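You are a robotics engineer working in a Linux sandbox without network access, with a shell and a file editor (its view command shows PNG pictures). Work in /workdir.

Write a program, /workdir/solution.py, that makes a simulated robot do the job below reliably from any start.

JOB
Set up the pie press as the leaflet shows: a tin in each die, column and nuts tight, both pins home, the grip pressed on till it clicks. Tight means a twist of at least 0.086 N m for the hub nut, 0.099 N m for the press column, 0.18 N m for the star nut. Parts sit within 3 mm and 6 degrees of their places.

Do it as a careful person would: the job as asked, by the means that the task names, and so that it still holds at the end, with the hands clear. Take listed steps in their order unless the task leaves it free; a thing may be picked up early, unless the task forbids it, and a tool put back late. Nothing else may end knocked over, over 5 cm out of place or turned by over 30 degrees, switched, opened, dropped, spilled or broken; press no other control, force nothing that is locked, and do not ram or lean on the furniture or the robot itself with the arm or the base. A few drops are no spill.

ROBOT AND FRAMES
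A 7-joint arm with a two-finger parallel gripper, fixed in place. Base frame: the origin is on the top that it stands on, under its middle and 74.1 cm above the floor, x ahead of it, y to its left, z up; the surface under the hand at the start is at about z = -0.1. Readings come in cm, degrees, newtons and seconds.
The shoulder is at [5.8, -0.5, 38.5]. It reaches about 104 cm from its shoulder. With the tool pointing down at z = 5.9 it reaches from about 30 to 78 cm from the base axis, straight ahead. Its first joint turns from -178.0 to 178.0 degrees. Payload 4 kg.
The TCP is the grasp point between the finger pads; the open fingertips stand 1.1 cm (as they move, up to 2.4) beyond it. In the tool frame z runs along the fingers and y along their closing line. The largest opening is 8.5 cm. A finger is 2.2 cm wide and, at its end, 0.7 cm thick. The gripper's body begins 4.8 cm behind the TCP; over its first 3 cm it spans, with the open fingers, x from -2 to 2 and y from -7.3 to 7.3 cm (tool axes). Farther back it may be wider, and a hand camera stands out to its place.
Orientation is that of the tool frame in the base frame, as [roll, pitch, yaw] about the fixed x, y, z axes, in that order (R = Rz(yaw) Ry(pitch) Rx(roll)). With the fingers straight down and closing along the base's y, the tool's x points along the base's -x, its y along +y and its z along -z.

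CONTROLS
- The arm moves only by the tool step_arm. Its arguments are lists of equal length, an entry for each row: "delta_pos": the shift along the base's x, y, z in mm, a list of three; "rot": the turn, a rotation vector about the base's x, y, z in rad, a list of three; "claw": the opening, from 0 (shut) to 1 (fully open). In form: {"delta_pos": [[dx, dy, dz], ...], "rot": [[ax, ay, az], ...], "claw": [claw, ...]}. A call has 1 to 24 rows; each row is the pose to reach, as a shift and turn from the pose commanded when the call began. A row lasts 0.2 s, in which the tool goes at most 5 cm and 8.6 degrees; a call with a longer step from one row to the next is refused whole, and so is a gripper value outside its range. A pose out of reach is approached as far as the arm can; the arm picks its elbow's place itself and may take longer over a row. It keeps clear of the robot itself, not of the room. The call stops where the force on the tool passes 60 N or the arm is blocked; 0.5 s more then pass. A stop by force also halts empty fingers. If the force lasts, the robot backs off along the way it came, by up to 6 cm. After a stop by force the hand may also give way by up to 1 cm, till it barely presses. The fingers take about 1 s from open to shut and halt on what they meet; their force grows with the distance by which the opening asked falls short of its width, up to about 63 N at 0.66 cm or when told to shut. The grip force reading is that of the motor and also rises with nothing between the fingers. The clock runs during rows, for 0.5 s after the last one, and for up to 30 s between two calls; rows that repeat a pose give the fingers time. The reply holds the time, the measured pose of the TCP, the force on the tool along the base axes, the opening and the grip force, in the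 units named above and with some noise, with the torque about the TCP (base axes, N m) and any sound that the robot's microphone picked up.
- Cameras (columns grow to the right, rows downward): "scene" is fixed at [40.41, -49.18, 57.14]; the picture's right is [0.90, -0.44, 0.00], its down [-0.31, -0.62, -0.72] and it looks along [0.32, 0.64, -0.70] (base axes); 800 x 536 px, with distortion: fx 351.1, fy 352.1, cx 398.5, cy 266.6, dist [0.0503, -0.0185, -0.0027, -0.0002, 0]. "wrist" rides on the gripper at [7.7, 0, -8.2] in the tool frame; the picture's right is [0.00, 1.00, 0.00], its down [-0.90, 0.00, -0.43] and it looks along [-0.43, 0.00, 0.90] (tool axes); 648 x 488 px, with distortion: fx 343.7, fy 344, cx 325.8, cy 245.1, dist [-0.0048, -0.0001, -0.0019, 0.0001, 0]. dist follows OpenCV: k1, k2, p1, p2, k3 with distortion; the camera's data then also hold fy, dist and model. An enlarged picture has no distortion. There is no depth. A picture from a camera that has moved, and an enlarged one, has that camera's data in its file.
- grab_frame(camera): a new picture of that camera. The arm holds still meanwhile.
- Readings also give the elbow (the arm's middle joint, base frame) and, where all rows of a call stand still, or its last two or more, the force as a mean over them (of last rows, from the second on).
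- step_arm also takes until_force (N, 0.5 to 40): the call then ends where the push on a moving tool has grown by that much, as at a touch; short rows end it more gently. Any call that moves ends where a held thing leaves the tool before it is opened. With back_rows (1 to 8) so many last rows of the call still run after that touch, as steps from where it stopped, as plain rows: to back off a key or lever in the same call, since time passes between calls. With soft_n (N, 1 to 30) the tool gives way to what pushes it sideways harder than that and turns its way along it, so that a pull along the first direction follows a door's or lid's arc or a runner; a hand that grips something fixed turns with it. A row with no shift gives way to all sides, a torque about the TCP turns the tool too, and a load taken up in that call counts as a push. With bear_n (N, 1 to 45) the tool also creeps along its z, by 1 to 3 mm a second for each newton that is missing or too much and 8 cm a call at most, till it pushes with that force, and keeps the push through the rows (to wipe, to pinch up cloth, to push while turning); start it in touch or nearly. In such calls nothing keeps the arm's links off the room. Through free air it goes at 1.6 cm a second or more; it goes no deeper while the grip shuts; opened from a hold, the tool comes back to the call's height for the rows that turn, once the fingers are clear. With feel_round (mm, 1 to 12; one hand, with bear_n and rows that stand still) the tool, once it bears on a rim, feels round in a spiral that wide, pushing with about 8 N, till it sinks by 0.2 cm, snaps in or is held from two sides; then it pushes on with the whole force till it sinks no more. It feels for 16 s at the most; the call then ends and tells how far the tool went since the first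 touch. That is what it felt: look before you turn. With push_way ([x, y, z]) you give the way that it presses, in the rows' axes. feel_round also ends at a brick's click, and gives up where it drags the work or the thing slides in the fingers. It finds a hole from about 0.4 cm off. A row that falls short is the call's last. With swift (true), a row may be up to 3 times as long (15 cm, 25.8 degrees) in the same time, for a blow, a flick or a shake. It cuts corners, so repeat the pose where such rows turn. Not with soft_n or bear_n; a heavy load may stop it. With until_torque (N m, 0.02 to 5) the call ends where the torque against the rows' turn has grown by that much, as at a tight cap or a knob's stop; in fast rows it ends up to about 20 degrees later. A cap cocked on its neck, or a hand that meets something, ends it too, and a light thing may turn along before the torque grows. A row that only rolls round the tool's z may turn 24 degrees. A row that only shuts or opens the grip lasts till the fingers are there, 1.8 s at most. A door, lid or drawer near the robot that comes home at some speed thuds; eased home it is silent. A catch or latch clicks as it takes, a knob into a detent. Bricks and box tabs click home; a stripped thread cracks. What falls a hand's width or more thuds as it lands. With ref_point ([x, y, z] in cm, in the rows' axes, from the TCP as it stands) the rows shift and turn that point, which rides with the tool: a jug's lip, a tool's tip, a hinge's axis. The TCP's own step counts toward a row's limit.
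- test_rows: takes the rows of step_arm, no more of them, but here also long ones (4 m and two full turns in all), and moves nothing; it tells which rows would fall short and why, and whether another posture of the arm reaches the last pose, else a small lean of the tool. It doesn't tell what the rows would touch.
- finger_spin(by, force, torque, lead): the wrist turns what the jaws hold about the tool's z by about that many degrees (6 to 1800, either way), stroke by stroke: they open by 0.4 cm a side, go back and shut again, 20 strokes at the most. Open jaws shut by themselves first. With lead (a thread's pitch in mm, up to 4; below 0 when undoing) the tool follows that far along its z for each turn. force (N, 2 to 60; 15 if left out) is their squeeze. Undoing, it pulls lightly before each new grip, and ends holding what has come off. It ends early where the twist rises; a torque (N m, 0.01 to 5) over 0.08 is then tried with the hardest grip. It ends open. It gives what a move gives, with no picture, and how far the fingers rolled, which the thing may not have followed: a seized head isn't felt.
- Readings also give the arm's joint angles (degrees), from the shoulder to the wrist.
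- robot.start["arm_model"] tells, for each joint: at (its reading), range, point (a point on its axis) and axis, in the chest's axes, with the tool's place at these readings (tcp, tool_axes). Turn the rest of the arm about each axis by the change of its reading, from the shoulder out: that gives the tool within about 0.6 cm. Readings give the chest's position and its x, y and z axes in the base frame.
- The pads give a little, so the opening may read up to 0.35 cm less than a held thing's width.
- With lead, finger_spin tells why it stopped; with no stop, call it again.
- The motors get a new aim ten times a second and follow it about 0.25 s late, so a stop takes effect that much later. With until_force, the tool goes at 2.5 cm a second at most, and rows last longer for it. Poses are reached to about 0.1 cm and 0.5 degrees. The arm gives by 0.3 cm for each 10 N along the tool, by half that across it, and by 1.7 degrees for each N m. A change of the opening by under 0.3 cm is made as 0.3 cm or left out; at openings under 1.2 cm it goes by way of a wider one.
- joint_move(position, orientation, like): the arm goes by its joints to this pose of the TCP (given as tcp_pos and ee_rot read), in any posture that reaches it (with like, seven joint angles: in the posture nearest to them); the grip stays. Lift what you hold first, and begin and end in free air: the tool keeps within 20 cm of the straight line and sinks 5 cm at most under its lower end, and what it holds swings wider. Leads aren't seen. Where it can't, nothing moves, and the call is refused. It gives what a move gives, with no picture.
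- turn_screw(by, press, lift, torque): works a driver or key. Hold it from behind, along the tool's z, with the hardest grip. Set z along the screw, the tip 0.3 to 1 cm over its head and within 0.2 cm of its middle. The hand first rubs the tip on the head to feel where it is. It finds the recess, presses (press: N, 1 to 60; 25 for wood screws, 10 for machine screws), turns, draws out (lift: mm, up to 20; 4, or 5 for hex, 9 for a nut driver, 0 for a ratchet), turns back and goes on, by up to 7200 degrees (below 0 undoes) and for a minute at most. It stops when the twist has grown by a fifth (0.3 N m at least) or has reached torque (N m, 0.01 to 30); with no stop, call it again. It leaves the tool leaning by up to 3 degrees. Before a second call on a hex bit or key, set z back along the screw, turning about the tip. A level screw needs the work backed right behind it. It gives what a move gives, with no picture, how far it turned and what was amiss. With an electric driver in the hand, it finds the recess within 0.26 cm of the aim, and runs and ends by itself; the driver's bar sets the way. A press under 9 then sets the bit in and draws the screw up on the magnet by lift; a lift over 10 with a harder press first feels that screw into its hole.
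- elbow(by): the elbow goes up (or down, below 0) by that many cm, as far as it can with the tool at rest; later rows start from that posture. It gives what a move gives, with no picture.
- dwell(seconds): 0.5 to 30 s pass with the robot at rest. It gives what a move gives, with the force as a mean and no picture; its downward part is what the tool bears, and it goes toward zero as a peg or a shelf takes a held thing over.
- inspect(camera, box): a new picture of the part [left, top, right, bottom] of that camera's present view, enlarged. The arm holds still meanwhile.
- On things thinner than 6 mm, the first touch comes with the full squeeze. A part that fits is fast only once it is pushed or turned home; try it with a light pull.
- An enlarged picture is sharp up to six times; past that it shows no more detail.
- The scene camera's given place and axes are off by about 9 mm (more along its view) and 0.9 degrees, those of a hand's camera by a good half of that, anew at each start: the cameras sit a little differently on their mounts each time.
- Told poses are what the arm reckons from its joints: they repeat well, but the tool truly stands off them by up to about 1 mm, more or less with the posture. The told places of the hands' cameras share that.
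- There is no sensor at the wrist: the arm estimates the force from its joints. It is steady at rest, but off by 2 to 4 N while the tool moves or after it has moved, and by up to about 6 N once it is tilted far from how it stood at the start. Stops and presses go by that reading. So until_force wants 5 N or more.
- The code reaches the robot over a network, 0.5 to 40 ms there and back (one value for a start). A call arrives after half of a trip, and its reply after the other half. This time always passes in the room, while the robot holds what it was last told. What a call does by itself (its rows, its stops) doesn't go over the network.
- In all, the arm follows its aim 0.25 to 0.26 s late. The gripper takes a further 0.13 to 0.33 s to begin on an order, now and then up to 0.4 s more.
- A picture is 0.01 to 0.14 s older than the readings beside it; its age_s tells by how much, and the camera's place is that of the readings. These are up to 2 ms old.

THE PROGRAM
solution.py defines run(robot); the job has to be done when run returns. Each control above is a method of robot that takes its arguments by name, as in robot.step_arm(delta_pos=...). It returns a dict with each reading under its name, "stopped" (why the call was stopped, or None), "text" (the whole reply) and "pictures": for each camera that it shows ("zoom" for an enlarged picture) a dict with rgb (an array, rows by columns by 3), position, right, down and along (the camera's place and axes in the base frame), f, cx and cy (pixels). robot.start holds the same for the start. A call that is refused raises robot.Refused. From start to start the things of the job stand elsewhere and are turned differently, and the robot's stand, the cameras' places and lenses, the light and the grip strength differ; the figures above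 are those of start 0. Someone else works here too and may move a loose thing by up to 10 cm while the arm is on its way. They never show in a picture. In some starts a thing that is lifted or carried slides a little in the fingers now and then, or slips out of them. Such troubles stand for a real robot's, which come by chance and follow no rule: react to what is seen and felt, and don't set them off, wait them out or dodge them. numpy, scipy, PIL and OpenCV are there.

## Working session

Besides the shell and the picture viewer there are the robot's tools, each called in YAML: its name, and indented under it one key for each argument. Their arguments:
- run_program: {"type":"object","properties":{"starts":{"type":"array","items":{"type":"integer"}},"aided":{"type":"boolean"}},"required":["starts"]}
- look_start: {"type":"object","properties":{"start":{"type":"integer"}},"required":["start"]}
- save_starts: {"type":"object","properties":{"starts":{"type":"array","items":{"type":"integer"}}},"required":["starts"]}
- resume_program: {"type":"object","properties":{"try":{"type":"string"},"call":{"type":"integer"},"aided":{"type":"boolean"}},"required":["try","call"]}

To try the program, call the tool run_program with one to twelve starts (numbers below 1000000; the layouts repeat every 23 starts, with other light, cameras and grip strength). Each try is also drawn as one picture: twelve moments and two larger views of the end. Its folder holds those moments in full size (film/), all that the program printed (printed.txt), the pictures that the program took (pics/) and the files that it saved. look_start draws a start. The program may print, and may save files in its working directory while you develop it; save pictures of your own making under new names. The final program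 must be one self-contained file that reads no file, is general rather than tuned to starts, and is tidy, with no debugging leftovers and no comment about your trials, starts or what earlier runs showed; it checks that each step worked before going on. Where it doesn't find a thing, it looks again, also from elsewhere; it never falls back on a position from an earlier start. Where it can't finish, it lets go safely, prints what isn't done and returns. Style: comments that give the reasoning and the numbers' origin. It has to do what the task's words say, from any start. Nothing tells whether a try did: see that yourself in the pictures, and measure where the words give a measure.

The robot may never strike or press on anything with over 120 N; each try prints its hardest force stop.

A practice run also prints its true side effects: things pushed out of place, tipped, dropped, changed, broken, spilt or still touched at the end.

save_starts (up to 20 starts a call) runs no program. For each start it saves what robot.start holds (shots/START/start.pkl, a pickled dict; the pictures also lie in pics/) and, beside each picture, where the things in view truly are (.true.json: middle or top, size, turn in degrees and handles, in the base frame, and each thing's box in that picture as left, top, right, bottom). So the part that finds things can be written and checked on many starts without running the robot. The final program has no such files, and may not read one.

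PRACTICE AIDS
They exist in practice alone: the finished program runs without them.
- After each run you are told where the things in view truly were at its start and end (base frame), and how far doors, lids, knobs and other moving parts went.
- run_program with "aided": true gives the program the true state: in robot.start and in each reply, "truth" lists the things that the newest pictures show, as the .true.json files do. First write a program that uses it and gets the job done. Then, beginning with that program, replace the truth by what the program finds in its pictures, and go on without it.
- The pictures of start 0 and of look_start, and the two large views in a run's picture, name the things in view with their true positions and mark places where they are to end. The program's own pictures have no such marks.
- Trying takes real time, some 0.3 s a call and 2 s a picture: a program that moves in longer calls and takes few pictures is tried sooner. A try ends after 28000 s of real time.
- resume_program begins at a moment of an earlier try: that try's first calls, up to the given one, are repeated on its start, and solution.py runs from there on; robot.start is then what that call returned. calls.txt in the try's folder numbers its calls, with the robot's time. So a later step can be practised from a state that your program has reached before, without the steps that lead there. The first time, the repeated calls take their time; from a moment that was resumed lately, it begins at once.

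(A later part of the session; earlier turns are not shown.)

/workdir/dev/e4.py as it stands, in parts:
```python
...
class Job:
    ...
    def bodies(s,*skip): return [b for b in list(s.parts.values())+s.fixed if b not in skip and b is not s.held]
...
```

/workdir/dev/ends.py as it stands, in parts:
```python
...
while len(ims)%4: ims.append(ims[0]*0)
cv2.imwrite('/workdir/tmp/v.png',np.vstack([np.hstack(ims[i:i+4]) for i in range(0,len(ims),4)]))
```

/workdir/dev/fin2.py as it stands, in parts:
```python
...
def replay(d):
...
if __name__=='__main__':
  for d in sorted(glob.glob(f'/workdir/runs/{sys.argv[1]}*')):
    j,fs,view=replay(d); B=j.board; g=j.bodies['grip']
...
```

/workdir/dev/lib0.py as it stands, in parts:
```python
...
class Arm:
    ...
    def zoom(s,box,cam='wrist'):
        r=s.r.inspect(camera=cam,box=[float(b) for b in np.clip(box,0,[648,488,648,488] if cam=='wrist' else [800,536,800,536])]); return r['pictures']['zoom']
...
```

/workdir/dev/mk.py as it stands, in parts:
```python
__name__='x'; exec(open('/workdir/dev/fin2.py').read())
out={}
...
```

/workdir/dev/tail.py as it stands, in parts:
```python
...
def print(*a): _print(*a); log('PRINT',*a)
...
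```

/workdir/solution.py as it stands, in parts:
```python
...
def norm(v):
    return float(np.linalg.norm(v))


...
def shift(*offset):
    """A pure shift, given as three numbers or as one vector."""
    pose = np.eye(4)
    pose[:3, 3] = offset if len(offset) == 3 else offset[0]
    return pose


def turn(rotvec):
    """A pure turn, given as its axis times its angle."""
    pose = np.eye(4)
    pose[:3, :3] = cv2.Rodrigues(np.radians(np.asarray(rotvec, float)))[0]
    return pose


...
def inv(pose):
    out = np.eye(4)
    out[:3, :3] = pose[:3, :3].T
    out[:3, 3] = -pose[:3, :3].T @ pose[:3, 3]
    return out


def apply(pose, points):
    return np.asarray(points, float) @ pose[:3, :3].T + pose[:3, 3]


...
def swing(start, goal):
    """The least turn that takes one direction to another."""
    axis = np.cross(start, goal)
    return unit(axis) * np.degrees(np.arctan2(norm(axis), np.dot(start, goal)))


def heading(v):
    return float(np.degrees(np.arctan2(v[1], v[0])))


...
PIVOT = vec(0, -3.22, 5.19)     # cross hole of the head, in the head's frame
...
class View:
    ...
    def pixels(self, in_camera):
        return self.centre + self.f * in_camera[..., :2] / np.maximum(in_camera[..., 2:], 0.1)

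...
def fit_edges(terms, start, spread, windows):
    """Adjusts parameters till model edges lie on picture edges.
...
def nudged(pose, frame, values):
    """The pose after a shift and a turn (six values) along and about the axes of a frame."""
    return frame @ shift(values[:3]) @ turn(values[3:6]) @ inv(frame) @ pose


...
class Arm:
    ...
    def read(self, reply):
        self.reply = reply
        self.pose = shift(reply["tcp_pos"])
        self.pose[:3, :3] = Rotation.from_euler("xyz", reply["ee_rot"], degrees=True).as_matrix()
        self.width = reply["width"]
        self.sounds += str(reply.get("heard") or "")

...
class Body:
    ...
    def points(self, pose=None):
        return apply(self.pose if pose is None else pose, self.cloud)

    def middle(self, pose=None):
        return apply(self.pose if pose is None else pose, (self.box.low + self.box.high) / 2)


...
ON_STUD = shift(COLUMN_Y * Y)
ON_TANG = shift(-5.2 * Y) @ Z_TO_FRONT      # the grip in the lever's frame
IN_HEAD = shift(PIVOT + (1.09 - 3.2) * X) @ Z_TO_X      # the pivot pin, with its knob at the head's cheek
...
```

run_program:
  starts: [194,195,197,198,199,200,201,202,203,204,205,206]
  aided: false

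```text
start 194: the program ran to its end; ended at 1443 s after 590 calls; force stops 0; side effects: none; picture: runs/049_start194/film.png
truly, at the start (base frame, cm): thrust washer middle [71.3, -23.5, 2.2], turned 131.0 degrees; turntable middle [80.4, -36.1, 3.8], turned 131.0 degrees; index pin middle [63.7, 10.4, 3.6], turned 131.0 degrees; pie die middle [98.2, -29.2, 2.6], turned 131.0 degrees; pie tin middle [47.3, 29.9, 2.4], turned 131.0 degrees; pie die middle [92.3, -22.4, 2.6], turned 131.0 degrees; pie tin middle [53.2, 23.1, 2.4], turned 131.0 degrees; pie die middle [86.4, -15.6, 2.6], turned 131.0 degrees; pie tin middle [59.1, 16.3, 2.4], turned 131.0 degrees; pie die middle [77.1, -17.1, 2.6], turned 131.0 degrees; pie tin middle [40.9, 24.3, 2.4], turned 131.0 degrees; column sleeve middle [39.0, 2.1, 4.4], turned 131.0 degrees; press punch middle [34.5, 18.7, 6.1], turned 131.0 degrees; press head middle [36.7, 10.1, 4.5], turned 131.0 degrees; press lever middle [52.1, 3.0, 2.8], turned 131.0 degrees; pivot pin middle [48.0, 17.7, 2.9], turned 21.0 degrees
truly, at the end (base frame, cm): turntable middle [63.1, -8.1, 5.1], turned 132.0 degrees; index pin middle [63.5, -1.1, 4.1], turned 132.0 degrees; pie die middle [59.5, -4.1, 4.8], turned 130.0 degrees; pie tin middle [67.2, -4.4, 5.8], turned 106.0 degrees; pie die middle [67.1, -4.5, 4.8], turned 72.0 degrees; pie tin middle [66.8, -12.0, 5.8], turned 81.0 degrees; pie die middle [66.8, -12.1, 4.8], turned 92.0 degrees; pie tin middle [59.0, -11.6, 5.7], turned 90.0 degrees; pie die middle [59.1, -11.6, 4.8], turned 50.0 degrees; pie tin middle [59.5, -4.1, 5.8], turned 74.0 degrees; column sleeve middle [54.3, -15.8, 7.0], turned 113.0 degrees; press punch middle [59.0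, -11.6, 9.6], turned 94.0 degrees; press head middle [56.5, -13.8, 13.2], turned 131.0 degrees; press lever middle [59.3, -11.4, 15.2], turned 131.0 degrees; pivot pin middle [56.3, -13.3, 15.2], turned -130.0 degrees; hub nut middle [63.1, -8.0, 7.9], turned 143.0 degrees
The pie press is set up.

start 195: the program ran to its end; ended at 1423 s after 578 calls; force stops 0; side effects: none; picture: runs/049_start195/film.png
truly, at the start (base frame, cm): thrust washer middle [70.8, -26.9, 2.4], turned 129.0 degrees; turntable middle [79.3, -40.0, 4.0], turned 129.0 degrees; index pin middle [64.7, 7.2, 3.7], turned 129.0 degrees; pie die middle [97.4, -33.8, 2.8], turned 129.0 degrees; pie tin middle [49.2, 27.5, 2.5], turned 129.0 degrees; pie die middle [91.8, -26.8, 2.8], turned 129.0 degrees; pie tin middle [54.8, 20.4, 2.5], turned 129.0 degrees; pie die middle [86.2, -19.7, 2.8], turned 129.0 degrees; pie tin middle [60.4, 13.4, 2.5], turned 129.0 degrees; pie die middle [76.8, -20.8, 2.8], turned 129.0 degrees; pie tin middle [42.5, 22.2, 2.5], turned 129.0 degrees; column sleeve middle [39.7, 0.1, 4.5], turned 129.0 degrees; press punch middle [35.9, 16.9, 6.3], turned 129.0 degrees; press head middle [37.8, 8.2, 4.6], turned 129.0 degrees; press lever middle [52.8, 0.3, 2.9], turned 129.0 degrees; pivot pin middle [49.4, 15.2, 3.0], turned 19.0 degrees
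truly, at the end (base frame, cm): turntable middle [63.3, -11.1, 5.3], turned 128.0 degrees; index pin middle [64.1, -4.2, 4.2], turned 128.0 degrees; pie die middle [60.0, -6.9, 5.0], turned 126.0 degrees; pie tin middle [67.5, -7.7, 5.9], turned 103.0 degrees; pie die middle [67.5, -7.8, 5.0], turned 64.0 degrees; pie tin middle [66.7, -15.4, 5.9], turned 77.0 degrees; pie die middle [66.7, -15.4, 5.0], turned 93.0 degrees; pie tin middle [59.2, -14.5, 5.9], turned 88.0 degrees; pie die middle [59.1, -14.4, 4.9], turned 47.0 degrees; pie tin middle [60.0, -7.0, 5.9], turned 72.0 degrees; column sleeve middle [54.1, -18.5, 7.1], turned 116.0 degrees; press punch middle [59.2, -14.6, 9.8], turned 89.0 degrees; press head middle [56.5, -16.6, 13.4], turned 128.0 degrees; press lever middle [59.4, -14.4, 15.3], turned 128.0 degrees; pivot pin middle [56.4, -16.1, 15.4], turned -142.0 degrees; hub nut middle [63.3, -11.1, 8.0], turned 139.0 degrees
The pie press is set up.

start 197: the program ran to its end; ended at 1426 s after 584 calls; force stops 0; side effects: none; picture: runs/049_start197/film.png
truly, at the start (base frame, cm): thrust washer middle [72.1, -21.2, 1.5], turned 134.0 degrees; turntable middle [81.8, -33.4, 3.1], turned 134.0 degrees; index pin middle [62.7, 12.2, 2.9], turned 134.0 degrees; pie die middle [99.3, -25.5, 1.9], turned 134.0 degrees; pie tin middle [45.3, 30.8, 1.7], turned 134.0 degrees; pie die middle [93.0, -19.0, 1.9], turned 134.0 degrees; pie tin middle [51.6, 24.4, 1.7], turned 134.0 degrees; pie die middle [86.7, -12.6, 1.9], turned 134.0 degrees; pie tin middle [57.8, 17.9, 1.7], turned 134.0 degrees; pie die middle [77.5, -14.6, 1.9], turned 134.0 degrees; pie tin middle [39.2, 24.9, 1.7], turned 134.0 degrees;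 column sleeve middle [38.5, 2.6, 3.7], turned 134.0 degrees; press punch middle [33.1, 19.0, 5.4], turned 134.0 degrees; press head middle [35.8, 10.5, 3.8], turned 134.0 degrees; press lever middle [51.6, 4.2, 2.1], turned 134.0 degrees; pivot pin middle [46.7, 18.6, 2.2], turned 24.0 degrees
truly, at the end (base frame, cm): turntable middle [63.1, -6.2, 4.4], turned 134.0 degrees; index pin middle [63.2, 0.8, 3.4], turned 133.0 degrees; pie die middle [59.4, -2.4, 4.1], turned 132.0 degrees; pie tin middle [67.0, -2.3, 5.1], turned 108.0 degrees; pie die middle [67.0, -2.5, 4.2], turned 74.0 degrees; pie tin middle [66.9, -10.2, 5.1], turned 90.0 degrees; pie die middle [66.9, -10.2, 4.1], turned 95.0 degrees; pie tin middle [59.2, -10.0, 5.0], turned 96.0 degrees; pie die middle [59.3, -10.0, 4.1], turned 66.0 degrees; pie tin middle [59.4, -2.4, 5.1], turned 77.0 degrees; column sleeve middle [54.7, -14.5, 6.3], turned 110.0 degrees; press punch middle [59.3, -10.0, 8.9], turned 94.0 degrees; press head middle [56.9, -12.3, 12.6], turned 134.0 degrees; press lever middle [59.5, -9.7, 14.5], turned 134.0 degrees; pivot pin middle [56.7, -11.8, 14.6], turned -136.0 degrees; hub nut middle [63.1, -6.2, 7.2], turned 155.0 degrees
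The pie press is set up.

start 198: the program ran to its end; ended at 1478 s after 607 calls; force stops 0; side effects: none; picture: runs/049_start198/film.png
truly, at the start (base frame, cm): thrust washer middle [70.0, -21.3, 2.1], turned 133.0 degrees; turntable middle [79.5, -33.6, 3.7], turned 133.0 degrees; index pin middle [61.3, 12.3, 3.5], turned 133.0 degrees; pie die middle [97.1, -26.1, 2.5], turned 133.0 degrees; pie tin middle [44.3, 31.3, 2.3], turned 133.0 degrees; pie die middle [91.0, -19.5, 2.5], turned 133.0 degrees; pie tin middle [50.4, 24.7, 2.3], turned 133.0 degrees; pie die middle [84.8, -12.9, 2.5], turned 133.0 degrees; pie tin middle [56.5, 18.1, 2.3], turned 133.0 degrees; pie die middle [75.6, -14.7, 2.5], turned 133.0 degrees; pie tin middle [38.1, 25.5, 2.3], turned 133.0 degrees; column sleeve middle [36.9, 3.3, 4.2], turned 133.0 degrees; press punch middle [31.8, 19.7, 6.0], turned 133.0 degrees; press head middle [34.4, 11.2, 4.4], turned 133.0 degrees; press lever middle [50.0, 4.5, 2.7], turned 133.0 degrees; pivot pin middle [45.4, 19.1, 2.8], turned 23.0 degrees
truly, at the end (base frame, cm): turntable middle [61.3, -6.1, 5.0], turned 133.0 degrees; index pin middle [61.6, 0.9, 4.0], turned 132.0 degrees; pie die middle [57.7, -2.1, 4.7], turned 130.0 degrees; pie tin middle [65.3, -2.4, 5.7], turned 106.0 degrees; pie die middle [65.3, -2.5, 4.7], turned 66.0 degrees; pie tin middle [65.0, -10.1, 5.6], turned 66.0 degrees; pie die middle [65.0, -10.1, 4.7], turned 97.0 degrees; pie tin middle [57.4, -9.8, 5.6], turned 108.0 degrees; pie die middle [57.4, -9.7, 4.6], turned 69.0 degrees; pie tin middle [57.8, -2.2, 5.6], turned 73.0 degrees; column sleeve middle [52.7, -14.2, 6.8], turned 133.0 degrees; press punch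 middle [57.4, -9.8, 9.5], turned 93.0 degrees; press head middle [55.0, -12.0, 13.1], turned 133.0 degrees; press lever middle [57.6, -9.6, 15.0], turned 133.0 degrees; pivot pin middle [54.8, -11.6, 15.2], turned -137.0 degrees; hub nut middle [61.4, -6.1, 7.7], turned 158.0 degrees
Setback at the die 1: the die 1 is not in the fingers.
The pie press is set up.

start 199: the program ran to its end; ended at 1405 s after 576 calls; force stops 0; side effects: none; picture: runs/049_start199/film.png
truly, at the start (base frame, cm): thrust washer middle [72.6, -18.1, 1.9], turned 136.0 degrees; turntable middle [82.6, -29.9, 3.5], turned 136.0 degrees; index pin middle [62.2, 15.0, 3.3], turned 136.0 degrees; pie die middle [99.8, -21.6, 2.3], turned 136.0 degrees; pie tin middle [44.2, 33.1, 2.1], turned 136.0 degrees; pie die middle [93.4, -15.3, 2.3], turned 136.0 degrees; pie tin middle [50.7, 26.9, 2.1], turned 136.0 degrees; pie die middle [86.9, -9.0, 2.3], turned 136.0 degrees; pie tin middle [57.1, 20.6, 2.1], turned 136.0 degrees; pie die middle [77.8, -11.3, 2.3], turned 136.0 degrees; pie tin middle [38.3, 27.0, 2.1], turned 136.0 degrees; column sleeve middle [38.3, 4.8, 4.1], turned 136.0 degrees; press punch middle [32.4, 20.9, 5.8], turned 136.0 degrees; press head middle [35.4, 12.5, 4.2], turned 136.0 degrees; press lever middle [51.3, 6.7, 2.5], turned 136.0 degrees; pivot pin middle [46.0, 21.0, 2.6], turned 26.0 degrees
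truly, at the end (base frame, cm): turntable middle [63.1, -3.4, 4.8], turned 135.0 degrees; index pin middle [63.1, 3.6, 3.8], turned 136.0 degrees; pie die middle [59.3, 0.4, 4.5], turned 135.0 degrees; pie tin middle [66.9, 0.6, 5.5], turned 109.0 degrees; pie die middle [67.0, 0.4, 4.6], turned 75.0 degrees; pie tin middle [67.0, -7.1, 5.5], turned 83.0 degrees; pie die middle [67.0, -7.2, 4.5], turned 96.0 degrees; pie tin middle [59.4, -7.3, 5.4], turned 96.0 degrees; pie die middle [59.4, -7.2, 4.5], turned 67.0 degrees; pie tin middle [59.3, 0.4, 5.5], turned 79.0 degrees; column sleeve middle [55.0, -11.8, 6.7], turned 130.0 degrees; press punch middle [59.4, -7.3, 9.3], turned 100.0 degrees; press head middle [57.1, -9.6, 12.9], turned 136.0 degrees; press lever middle [59.6, -7.1, 14.9], turned 136.0 degrees; pivot pin middle [56.9, -9.2, 14.9], turned -126.0 degrees; hub nut middle [63.2, -3.4, 7.6], turned 160.0 degrees
The pie press is set up.

start 200: the program ran to its end; ended at 1484 s after 619 calls; force stops 0; side effects: none; picture: runs/049_start200/film.png
truly, at the start (base frame, cm): thrust washer middle [69.8, -23.8, 1.8], turned 132.0 degrees; turntable middle [79.1, -36.3, 3.4], turned 132.0 degrees; index pin middle [61.6, 9.9, 3.1], turned 132.0 degrees; pie die middle [96.8, -29.0, 2.2], turned 132.0 degrees; pie tin middle [44.9, 29.1, 1.9], turned 132.0 degrees; pie die middle [90.8, -22.4, 2.2], turned 132.0 degrees; pie tin middle [50.9, 22.5, 1.9], turned 132.0 degrees; pie die middle [84.7, -15.7, 2.2], turned 132.0 degrees; pie tin middle [56.9, 15.8, 1.9], turned 132.0 degrees; pie die middle [75.5, -17.4, 2.2], turned 132.0 degrees; pie tin middle [38.6, 23.4, 1.9], turned 132.0 degrees; column sleeve middle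 [37.1, 1.2, 3.9], turned 132.0 degrees; press punch middle [32.3, 17.7, 5.7], turned 132.0 degrees; press head middle [34.7, 9.1, 4.0], turned 132.0 degrees; press lever middle [50.2, 2.3, 2.3], turned 132.0 degrees; pivot pin middle [45.8, 16.9, 2.4], turned 22.0 degrees
truly, at the end (base frame, cm): turntable middle [61.4, -8.5, 4.7], turned 134.0 degrees; index pin middle [61.6, -1.5, 3.7], turned 133.0 degrees; pie die middle [57.7, -4.7, 4.4], turned 132.0 degrees; pie tin middle [65.3, -4.8, 5.4], turned 95.0 degrees; pie die middle [65.3, -4.8, 4.4], turned 68.0 degrees; pie tin middle [65.2, -12.4, 5.3], turned 78.0 degrees; pie die middle [65.2, -12.5, 4.4], turned 98.0 degrees; pie tin middle [57.5, -12.3, 5.3], turned 94.0 degrees; pie die middle [57.6, -12.3, 4.3], turned 69.0 degrees; pie tin middle [57.7, -4.7, 5.3], turned 79.0 degrees; column sleeve middle [52.7, -16.5, 6.5], turned 118.0 degrees; press punch middle [57.4, -12.2, 9.2], turned 93.0 degrees; press head middle [54.9, -14.4, 12.8], turned 132.0 degrees; press lever middle [57.6, -12.0, 14.7], turned 132.0 degrees; pivot pin middle [54.8, -14.0, 14.8], turned -138.0 degrees; hub nut middle [61.4, -8.5, 7.4], turned 156.0 degrees
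The pie press is set up.

start 201: the program ran to its end; ended at 1446 s after 589 calls; force stops 0; side effects: none; picture: runs/049_start201/film.png
truly, at the start (base frame, cm): thrust washer middle [74.3, -14.1, 1.7], turned 138.0 degrees; turntable middle [84.9, -25.5, 3.3], turned 138.0 degrees; index pin middle [62.4, 18.5, 3.1], turned 138.0 degrees; pie die middle [101.7, -16.3, 2.1], turned 138.0 degrees; pie tin middle [43.6, 35.8, 1.9], turned 138.0 degrees; pie die middle [95.0, -10.3, 2.1], turned 138.0 degrees; pie tin middle [50.4, 29.8, 1.9], turned 138.0 degrees; pie die middle [88.2, -4.4, 2.1], turned 138.0 degrees; pie tin middle [57.1, 23.8, 1.9], turned 138.0 degrees; pie die middle [79.2, -7.1, 2.1], turned 138.0 degrees; pie tin middle [38.0, 29.4, 1.9], turned 138.0 degrees; column sleeve middle [39.0, 7.1, 3.9], turned 138.0 degrees; press punch middle [32.4, 23.0, 5.6], turned 138.0 degrees; press head middle [35.7, 14.8, 4.0], turned 138.0 degrees; press lever middle [51.9, 9.7, 2.3], turned 138.0 degrees; pivot pin middle [45.9, 23.7, 2.4], turned 29.0 degrees
truly, at the end (base frame, cm): turntable middle [64.2, 0.1, 4.6], turned 139.0 degrees; index pin middle [63.7, 7.1, 3.6], turned 139.0 degrees; pie die middle [60.2, 3.6, 4.3], turned 136.0 degrees; pie tin middle [67.7, 4.2, 5.3], turned 111.0 degrees; pie die middle [67.8, 4.2, 4.4], turned 73.0 degrees; pie tin middle [68.3, -3.3, 5.3], turned 80.0 degrees; pie die middle [68.3, -3.4, 4.3], turned 103.0 degrees; pie tin middle [60.7, -3.9, 5.2], turned 100.0 degrees; pie die middle [60.7, -3.9, 4.3], turned 47.0 degrees; pie tin middle [60.1, 3.7, 5.3], turned 84.0 degrees; column sleeve middle [56.4, -8.7, 6.5], turned 137.0 degrees; press punch middle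 [60.7, -3.9, 9.1], turned 100.0 degrees; press head middle [58.4, -6.4, 12.7], turned 138.0 degrees; press lever middle [60.9, -3.7, 14.7], turned 138.0 degrees; pivot pin middle [58.2, -5.9, 14.8], turned -130.0 degrees; hub nut middle [64.2, 0.2, 7.4], turned 152.0 degrees
The pie press is set up.

start 202: the program ran to its end; ended at 1427 s after 588 calls; force stops 0; side effects: none; picture: runs/049_start202/film.png
truly, at the start (base frame, cm): thrust washer middle [69.8, -23.3, 1.6], turned 131.0 degrees; turntable middle [78.9, -35.9, 3.2], turned 131.0 degrees; index pin middle [62.2, 10.6, 2.9], turned 131.0 degrees; pie die middle [96.8, -28.9, 2.0], turned 131.0 degrees; pie tin middle [45.7, 30.1, 1.7], turned 131.0 degrees; pie die middle [90.8, -22.2, 2.0], turned 131.0 degrees; pie tin middle [51.7, 23.3, 1.7], turned 131.0 degrees; pie die middle [84.9, -15.4, 2.0], turned 131.0 degrees; pie tin middle [57.6, 16.5, 1.7], turned 131.0 degrees; pie die middle [75.6, -16.9, 2.0], turned 131.0 degrees; pie tin middle [39.3, 24.5, 1.7], turned 131.0 degrees; column sleeve middle [37.5, 2.3, 3.7], turned 131.0 degrees; press punch middle [32.9, 18.9, 5.4], turned 131.0 degrees; press head middle [35.2, 10.2, 3.8], turned 131.0 degrees; press lever middle [50.6, 3.1, 2.1], turned 131.0 degrees; pivot pin middle [46.5, 17.8, 2.2], turned 21.0 degrees
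truly, at the end (base frame, cm): turntable middle [61.6, -7.9, 4.4], turned 132.0 degrees; index pin middle [62.0, -0.9, 3.4], turned 132.0 degrees; pie die middle [58.1, -3.9, 4.1], turned 129.0 degrees; pie tin middle [65.7, -4.2, 5.1], turned 105.0 degrees; pie die middle [65.7, -4.2, 4.2], turned 71.0 degrees; pie tin middle [65.3, -11.9, 5.1], turned 80.0 degrees; pie die middle [65.2, -11.9, 4.1], turned 91.0 degrees; pie tin middle [57.7, -11.5, 5.0], turned 92.0 degrees; pie die middle [57.7, -11.5, 4.1], turned 74.0 degrees; pie tin middle [58.0, -3.8, 5.1], turned 74.0 degrees; column sleeve middle [52.7, -15.6, 6.3], turned 112.0 degrees; press punch middle [57.6, -11.4, 9.0], turned 92.0 degrees; press head middle [55.1, -13.6, 12.6], turned 131.0 degrees; press lever middle [57.8, -11.2, 14.5], turned 131.0 degrees; pivot pin middle [54.9, -13.2, 14.5], turned -131.0 degrees; hub nut middle [61.7, -7.8, 7.2], turned 155.0 degrees
The pie press is set up.

start 203: the program ran to its end; ended at 1414 s after 583 calls; force stops 0; side effects: none; picture: runs/049_start203/film.png
truly, at the start (base frame, cm): thrust washer middle [73.6, -12.0, 1.6], turned 140.0 degrees; turntable middle [84.4, -23.2, 3.2], turned 140.0 degrees; index pin middle [61.0, 20.3, 2.9], turned 140.0 degrees; pie die middle [101.0, -13.6, 2.0], turned 140.0 degrees; pie tin middle [41.9, 37.2, 1.7], turned 140.0 degrees; pie die middle [94.2, -7.8, 2.0], turned 140.0 degrees; pie tin middle [48.8, 31.4, 1.7], turned 140.0 degrees; pie die middle [87.3, -2.0, 2.0], turned 140.0 degrees; pie tin middle [55.6, 25.6, 1.7], turned 140.0 degrees; pie die middle [78.3, -4.9, 2.0], turned 140.0 degrees; pie tin middle [36.4, 30.8, 1.7], turned 140.0 degrees; column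 sleeve middle [37.9, 8.5, 3.7], turned 140.0 degrees; press punch middle [30.9, 24.3, 5.4], turned 140.0 degrees; press head middle [34.4, 16.1, 3.8], turned 140.0 degrees; press lever middle [50.7, 11.3, 2.1], turned 140.0 degrees; pivot pin middle [44.4, 25.2, 2.2], turned 30.0 degrees
truly, at the end (base frame, cm): turntable middle [63.2, 2.1, 4.4], turned 139.0 degrees; index pin middle [62.7, 9.0, 3.4], turned 139.0 degrees; pie die middle [59.2, 5.6, 4.1], turned 138.0 degrees; pie tin middle [66.7, 6.2, 5.1], turned 112.0 degrees; pie die middle [66.7, 6.2, 4.2], turned 67.0 degrees; pie tin middle [67.3, -1.5, 5.1], turned 87.0 degrees; pie die middle [67.3, -1.5, 4.2], turned 89.0 degrees; pie tin middle [59.7, -2.1, 5.0], turned 84.0 degrees; pie die middle [59.7, -2.0, 4.1], turned 71.0 degrees; pie tin middle [59.1, 5.5, 5.1], turned 82.0 degrees; column sleeve middle [55.6, -6.9, 6.3], turned 123.0 degrees; press punch middle [59.7, -2.1, 9.0], turned 103.0 degrees; press head middle [57.5, -4.6, 12.6], turned 140.0 degrees; press lever middle [59.9, -1.8, 14.5], turned 139.0 degrees; pivot pin middle [57.4, -4.1, 14.6], turned -131.0 degrees; hub nut middle [63.2, 2.1, 7.2], turned 151.0 degrees
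The pie press is set up.

start 204: the program ran to its end; ended at 1448 s after 588 calls; force stops 0; side effects: none; picture: runs/049_start204/film.png
truly, at the start (base frame, cm): thrust washer middle [71.9, -16.5, 1.7], turned 137.0 degrees; turntable middle [82.3, -28.1, 3.3], turned 137.0 degrees; index pin middle [60.7, 16.4, 3.1], turned 137.0 degrees; pie die middle [99.2, -19.3, 2.1], turned 137.0 degrees; pie tin middle [42.3, 34.0, 1.9], turned 137.0 degrees; pie die middle [92.6, -13.2, 2.1], turned 137.0 degrees; pie tin middle [48.9, 27.9, 1.9], turned 137.0 degrees; pie die middle [86.0, -7.0, 2.1], turned 137.0 degrees; pie tin middle [55.5, 21.8, 1.9], turned 137.0 degrees; pie die middle [76.9, -9.5, 2.1], turned 137.0 degrees; pie tin middle [36.5, 27.8, 1.9], turned 137.0 degrees; column sleeve middle [37.0, 5.5, 3.9], turned 137.0 degrees; press punch middle [30.7, 21.5, 5.6], turned 137.0 degrees; press head middle [33.9, 13.2, 4.0], turned 137.0 degrees; press lever middle [50.0, 7.8, 2.3], turned 137.0 degrees; pivot pin middle [44.3, 21.9, 2.4], turned 27.0 degrees
truly, at the end (base frame, cm): turntable middle [62.1, -2.0, 4.6], turned 137.0 degrees; index pin middle [61.9, 5.0, 3.6], turned 139.0 degrees; pie die middle [58.2, 1.7, 4.3], turned 140.0 degrees; pie tin middle [65.7, 2.0, 5.3], turned 109.0 degrees; pie die middle [65.8, 1.9, 4.4], turned 68.0 degrees; pie tin middle [66.1, -5.6, 5.3], turned 86.0 degrees; pie die middle [66.1, -5.7, 4.3], turned 94.0 degrees; pie tin middle [58.5, -6.0, 5.2], turned 92.0 degrees; pie die middle [58.5, -6.0, 4.3], turned 75.0 degrees; pie tin middle [58.2, 1.6, 5.3], turned 78.0 degrees; column sleeve middle [54.1, -10.6, 6.5], turned 118.0 degrees; press punch middle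 [58.5, -6.0, 9.1], turned 97.0 degrees; press head middle [56.2, -8.4, 12.8], turned 137.0 degrees; press lever middle [58.7, -5.8, 14.7], turned 137.0 degrees; pivot pin middle [56.0, -8.0, 14.8], turned -134.0 degrees; hub nut middle [62.1, -2.0, 7.4], turned 158.0 degrees
The pie press is set up.

start 205: the program ran to its end; ended at 1523 s after 614 calls; force stops 0; side effects: none; picture: runs/049_start205/film.png
truly, at the start (base frame, cm): thrust washer middle [74.5, -15.7, 2.0], turned 138.0 degrees; turntable middle [84.9, -27.2, 3.6], turned 138.0 degrees; index pin middle [63.0, 17.0, 3.4], turned 138.0 degrees; pie die middle [101.9, -18.3, 2.4], turned 138.0 degrees; pie tin middle [44.5, 34.6, 2.2], turned 138.0 degrees; pie die middle [95.2, -12.2, 2.4], turned 138.0 degrees; pie tin middle [51.2, 28.5, 2.2], turned 138.0 degrees; pie die middle [88.6, -6.2, 2.4], turned 138.0 degrees; pie tin middle [57.8, 22.5, 2.2], turned 138.0 degrees; pie die middle [79.5, -8.7, 2.4], turned 138.0 degrees; pie tin middle [38.8, 28.3, 2.2], turned 138.0 degrees; column sleeve middle [39.5, 6.0, 4.1], turned 138.0 degrees; press punch middle [33.1, 22.0, 5.9], turned 138.0 degrees; press head middle [36.3, 13.7, 4.3], turned 138.0 degrees; press lever middle [52.4, 8.4, 2.6], turned 138.0 degrees; pivot pin middle [46.6, 22.5, 2.7], turned 28.0 degrees
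truly, at the end (base frame, cm): turntable middle [64.6, -1.3, 4.9], turned 138.0 degrees; index pin middle [64.2, 5.7, 3.9], turned 139.0 degrees; pie die middle [60.7, 2.3, 4.6], turned 138.0 degrees; pie tin middle [68.3, 2.7, 5.6], turned 109.0 degrees; pie die middle [68.3, 2.7, 4.6], turned 68.0 degrees; pie tin middle [68.8, -5.0, 5.5], turned 88.0 degrees; pie die middle [68.7, -4.9, 4.6], turned 98.0 degrees; pie tin middle [60.9, -5.2, 5.5], turned 99.0 degrees; pie die middle [61.0, -5.3, 4.5], turned 57.0 degrees; pie tin middle [60.6, 2.2, 5.5], turned 79.0 degrees; column sleeve middle [56.6, -10.0, 6.7], turned 131.0 degrees; press punch middle [61.0, -5.3, 9.4], turned 99.0 degrees; press head middle [58.8, -7.8, 13.0], turned 137.0 degrees; press lever middle [61.2, -5.1, 14.9], turned 137.0 degrees; pivot pin middle [58.6, -7.3, 15.1], turned -134.0 degrees; hub nut middle [64.6, -1.3, 7.6], turned 151.0 degrees
Setback at the lever: the lever sits askew.
The pie press is set up.

start 206: the program ran to its end; ended at 1418 s after 578 calls; force stops 0; side effects: none; picture: runs/049_start206/film.png
truly, at the start (base frame, cm): thrust washer middle [70.2, -20.2, 1.7], turned 134.0 degrees; turntable middle [80.0, -32.3, 3.3], turned 134.0 degrees; index pin middle [60.6, 13.1, 3.0], turned 134.0 degrees; pie die middle [97.4, -24.4, 2.1], turned 134.0 degrees; pie tin middle [43.1, 31.6, 1.8], turned 134.0 degrees; pie die middle [91.1, -18.0, 2.1], turned 134.0 degrees; pie tin middle [49.4, 25.2, 1.8], turned 134.0 degrees; pie die middle [84.8, -11.5, 2.1], turned 134.0 degrees; pie tin middle [55.7, 18.8, 1.8], turned 134.0 degrees; pie die middle [75.6, -13.6, 2.1], turned 134.0 degrees; pie tin middle [37.0, 25.7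, 1.8], turned 134.0 degrees; column sleeve middle [36.5, 3.4, 3.8], turned 134.0 degrees; press punch middle [31.0, 19.7, 5.6], turned 134.0 degrees; press head middle [33.7, 11.2, 3.9], turned 134.0 degrees; press lever middle [49.5, 5.0, 2.2], turned 134.0 degrees; pivot pin middle [44.5, 19.5, 2.3], turned 25.0 degrees
truly, at the end (base frame, cm): turntable middle [61.1, -5.3, 4.6], turned 135.0 degrees; index pin middle [61.1, 1.7, 3.6], turned 134.0 degrees; pie die middle [57.4, -1.5, 4.3], turned 134.0 degrees; pie tin middle [64.8, -1.5, 5.3], turned 106.0 degrees; pie die middle [65.0, -1.5, 4.3], turned 73.0 degrees; pie tin middle [64.9, -9.1, 5.2], turned 85.0 degrees; pie die middle [65.0, -9.1, 4.3], turned 86.0 degrees; pie tin middle [57.3, -9.0, 5.2], turned 99.0 degrees; pie die middle [57.3, -9.1, 4.2], turned 88.0 degrees; pie tin middle [57.4, -1.6, 5.2], turned 79.0 degrees; column sleeve middle [52.7, -13.6, 6.4], turned 117.0 degrees; press punch middle [57.3, -9.1, 9.1], turned 95.0 degrees; press head middle [54.9, -11.5, 12.7], turned 134.0 degrees; press lever middle [57.5, -8.9, 14.6], turned 134.0 degrees; pivot pin middle [54.7, -11.0, 14.8], turned -136.0 degrees; hub nut middle [61.1, -5.3, 7.3], turned 160.0 degrees
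The pie press is set up.
```

```bash
cd /workdir && cat > dev/fin6.py <<'E'
# fin6.py RUN: pivot pin and grip against their places, with a montage of the head views and last views
__name__='x'; exec(open('/workdir/dev/fin2.py').read())
ims=[]
for d in sorted(glob.glob(f'/workdir/runs/{sys.argv[1]}*')):
    j,fs,view=replay(d); B=j.board; g,h,p=[j.bodies[n] for n in('grip','head','pivot pin')]
    H=B@ON_STUD@shift(7*Z); G=H@shift(PIVOT)@turn(3*X)@ON_TANG; P=H@IN_HEAD
    allv=[view(f,5) for f in fs[-9:]]; s=d[-3:]
    for b,nom,oth in((g,G,[]),(p,P,[(h.shape,H)])):
        def shown(v):
            q=v.pixels(apply(inv(v.pose),b.points(nom))); return ((q>0)&(q<v.size)).all(1).mean()
        vs=[v for v in allv if shown(v)>.5]; fr=shift(b.middle(nom))@turn(heading(B[:3,0])*Z)
        x=fit_edges([(v,b.shape,oth,lambda x,v=v:(v.pose,nudged(nom,fr,x))) for v in vs],np.zeros(6),(.5,.5,.5 if b is g else .05,4,4 if b is g else 1,6),np.geomspace(.25,.02,7))
        s+=f'  {b.name} off {x[:3]} axis {norm(swing(nom[:3,2],nudged(nom,fr,x)[:3,2])):.1f} deg'
    print(s)
    for v in (vs[-1],allv[-1]):
        im=cv2.resize(np.uint8(v.image)[...,::-1],(300,226),interpolation=cv2.INTER_AREA); cv2.putText(im,d[-3:],(4,18),0,.6,(0,255,255),2,cv2.LINE_AA); ims.append(im)
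while len(ims)%6: ims.append(ims[0]*0)
cv2.imwrite('/workdir/tmp/v.png',np.vstack([np.hstack(ims[i:i+6]) for i in range(0,len(ims),6)]))
E
python3 dev/fin6.py 049; for d in runs/049_*; do echo -n "${d: -3}:$(grep -c finger_spin $d/calls.txt):$(cmp $d/solution.py solution.py && echo same) "; done
python3 - <<'E'
import cv2,glob,numpy as np
ims=[]
for k,sl in ((198,slice(53,69)),(205,slice(-68,-44))):
  for f in sorted(glob.glob(f'/workdir/runs/049_start{k}/pics/*zoom.png'))[sl]:
    im=cv2.resize(cv2.imread(f),(220,166),interpolation=cv2.INTER_AREA); cv2.putText(im,f"{k}/"+f.split('/')[-1][:3],(4,16),0,.5,(0,255,255),1,cv2.LINE_AA); ims.append(im)
cv2.imwrite('/workdir/tmp/v2.png',np.vstack([np.hstack(ims[i:i+8]) for i in range(0,40,8)]))
E
```

```text
194  grip off [-0.02  0.    0.14] axis 1.6 deg  pivot pin off [ 0.1   0.04 -0.04] axis 1.8 deg
195  grip off [-0.1  -0.03  0.05] axis 0.5 deg  pivot pin off [ 0.06 -0.01  0.03] axis 1.0 deg
197  grip off [ 0.   -0.05  0.01] axis 0.3 deg  pivot pin off [ 0.08 -0.02 -0.  ] axis 0.5 deg
198  grip off [-0.   -0.05  0.05] axis 0.7 deg  pivot pin off [ 0.05 -0.    0.02] axis 0.6 deg
199  grip off [-0.   -0.03  0.19] axis 1.9 deg  pivot pin off [ 0.08  0.01 -0.02] axis 1.8 deg
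200  grip off [0.02 0.03 0.04] axis 0.2 deg  pivot pin off [0.08 0.06 0.03] axis 0.4 deg
201  grip off [-0.12 -0.03  0.02] axis 1.3 deg  pivot pin off [ 0.   -0.03  0.  ] axis 0.8 deg
202  grip off [ 0.04 -0.04  0.12] axis 1.2 deg  pivot pin off [ 0.14 -0.01 -0.03] axis 1.9 deg
203  grip off [-0.04 -0.09  0.  ] axis 0.9 deg  pivot pin off [ 0.09 -0.08 -0.01] axis 0.6 deg
204  grip off [-0.05 -0.09  0.03] axis 0.5 deg  pivot pin off [ 0.08 -0.05  0.  ] axis 1.5 deg
205  grip off [-0.07 -0.06  0.02] axis 0.5 deg  pivot pin off [ 0.03 -0.03  0.02] axis 1.7 deg
206  grip off [-0.04 -0.   -0.01] axis 0.6 deg  pivot pin off [0.05 0.01 0.02] axis 0.6 deg
194:8:same 195:8:same 197:8:same 198:8:same 199:8:same 200:8:same 201:8:same 202:8:same 203:8:same 204:8:same 205:8:same 206:8:same 
```

View /workdir/tmp/v.png

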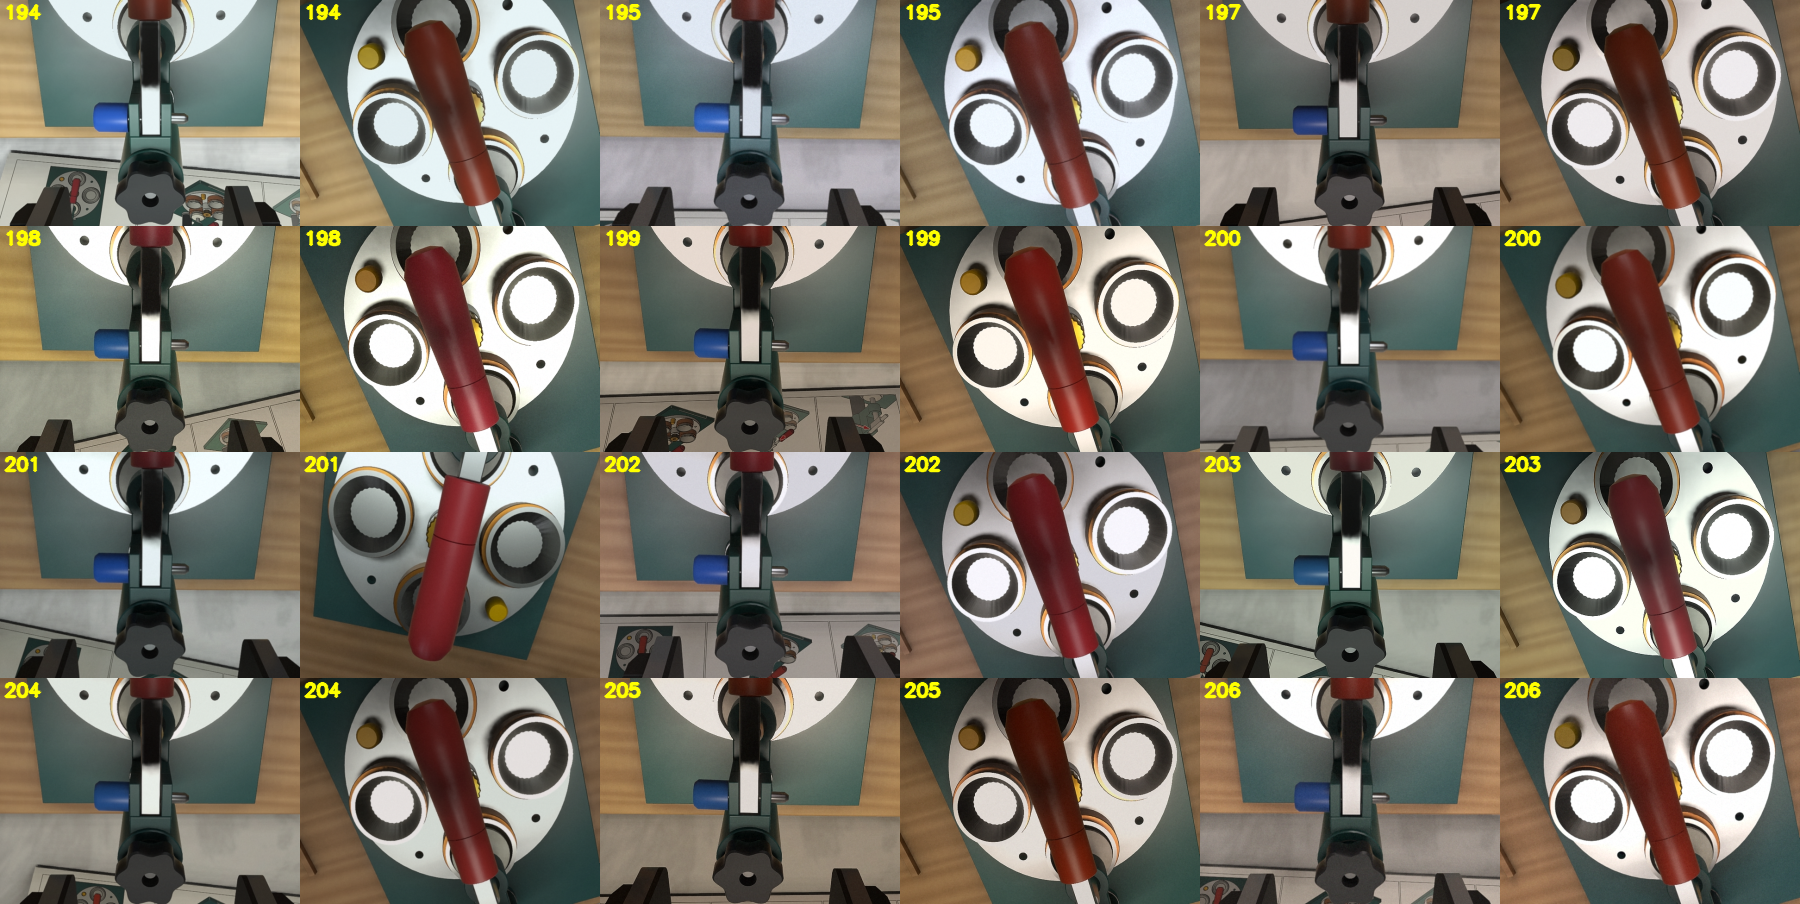

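View /workdir/tmp/v2.png

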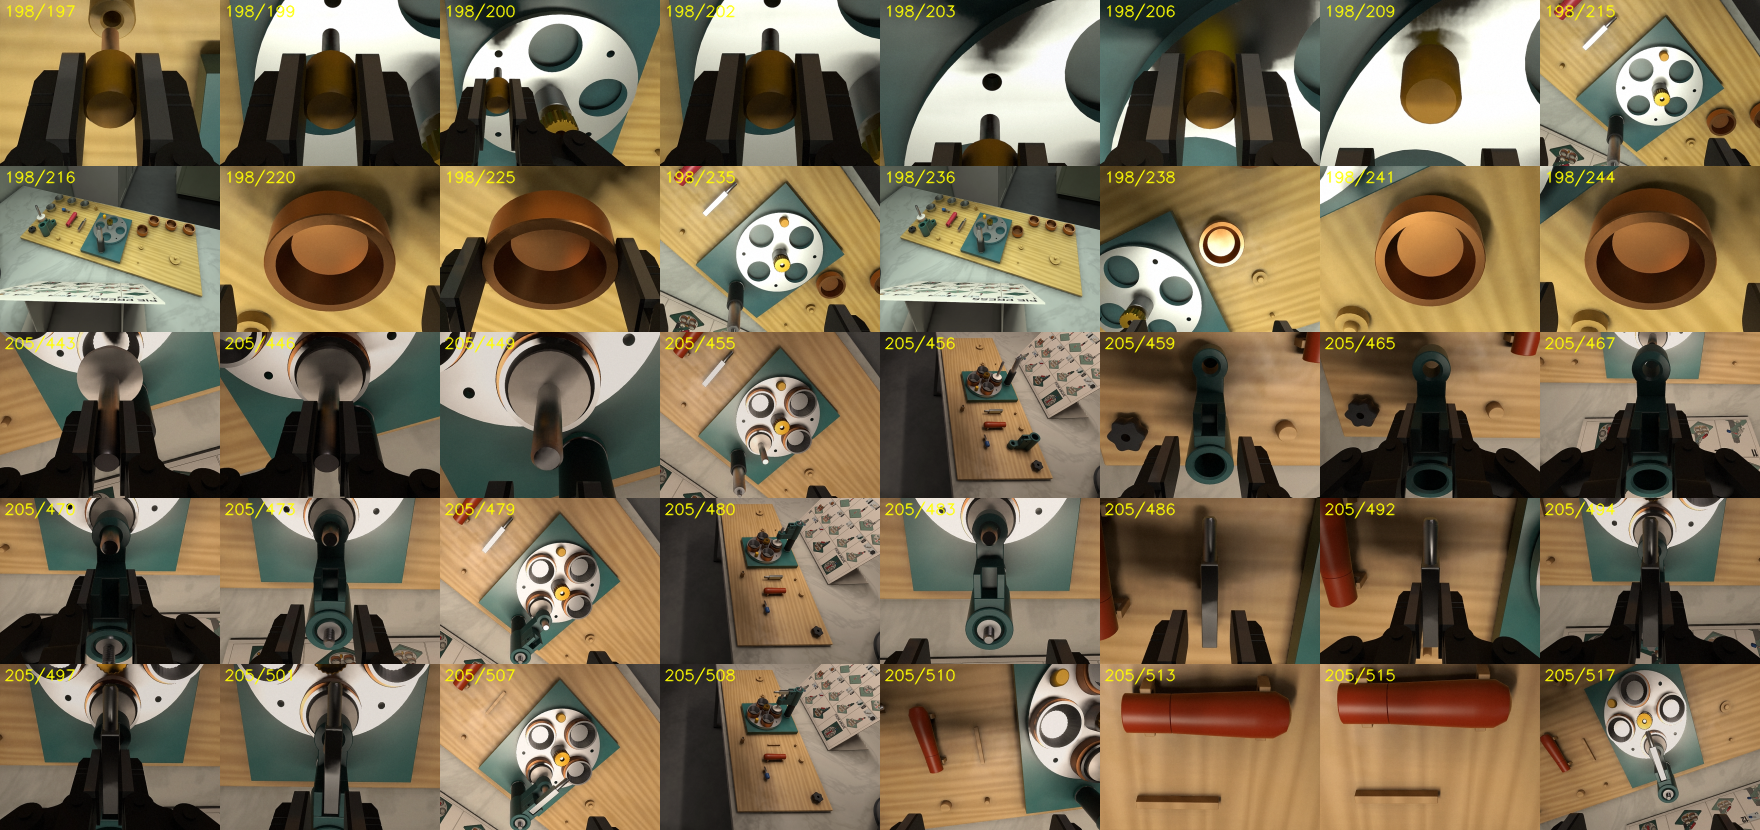

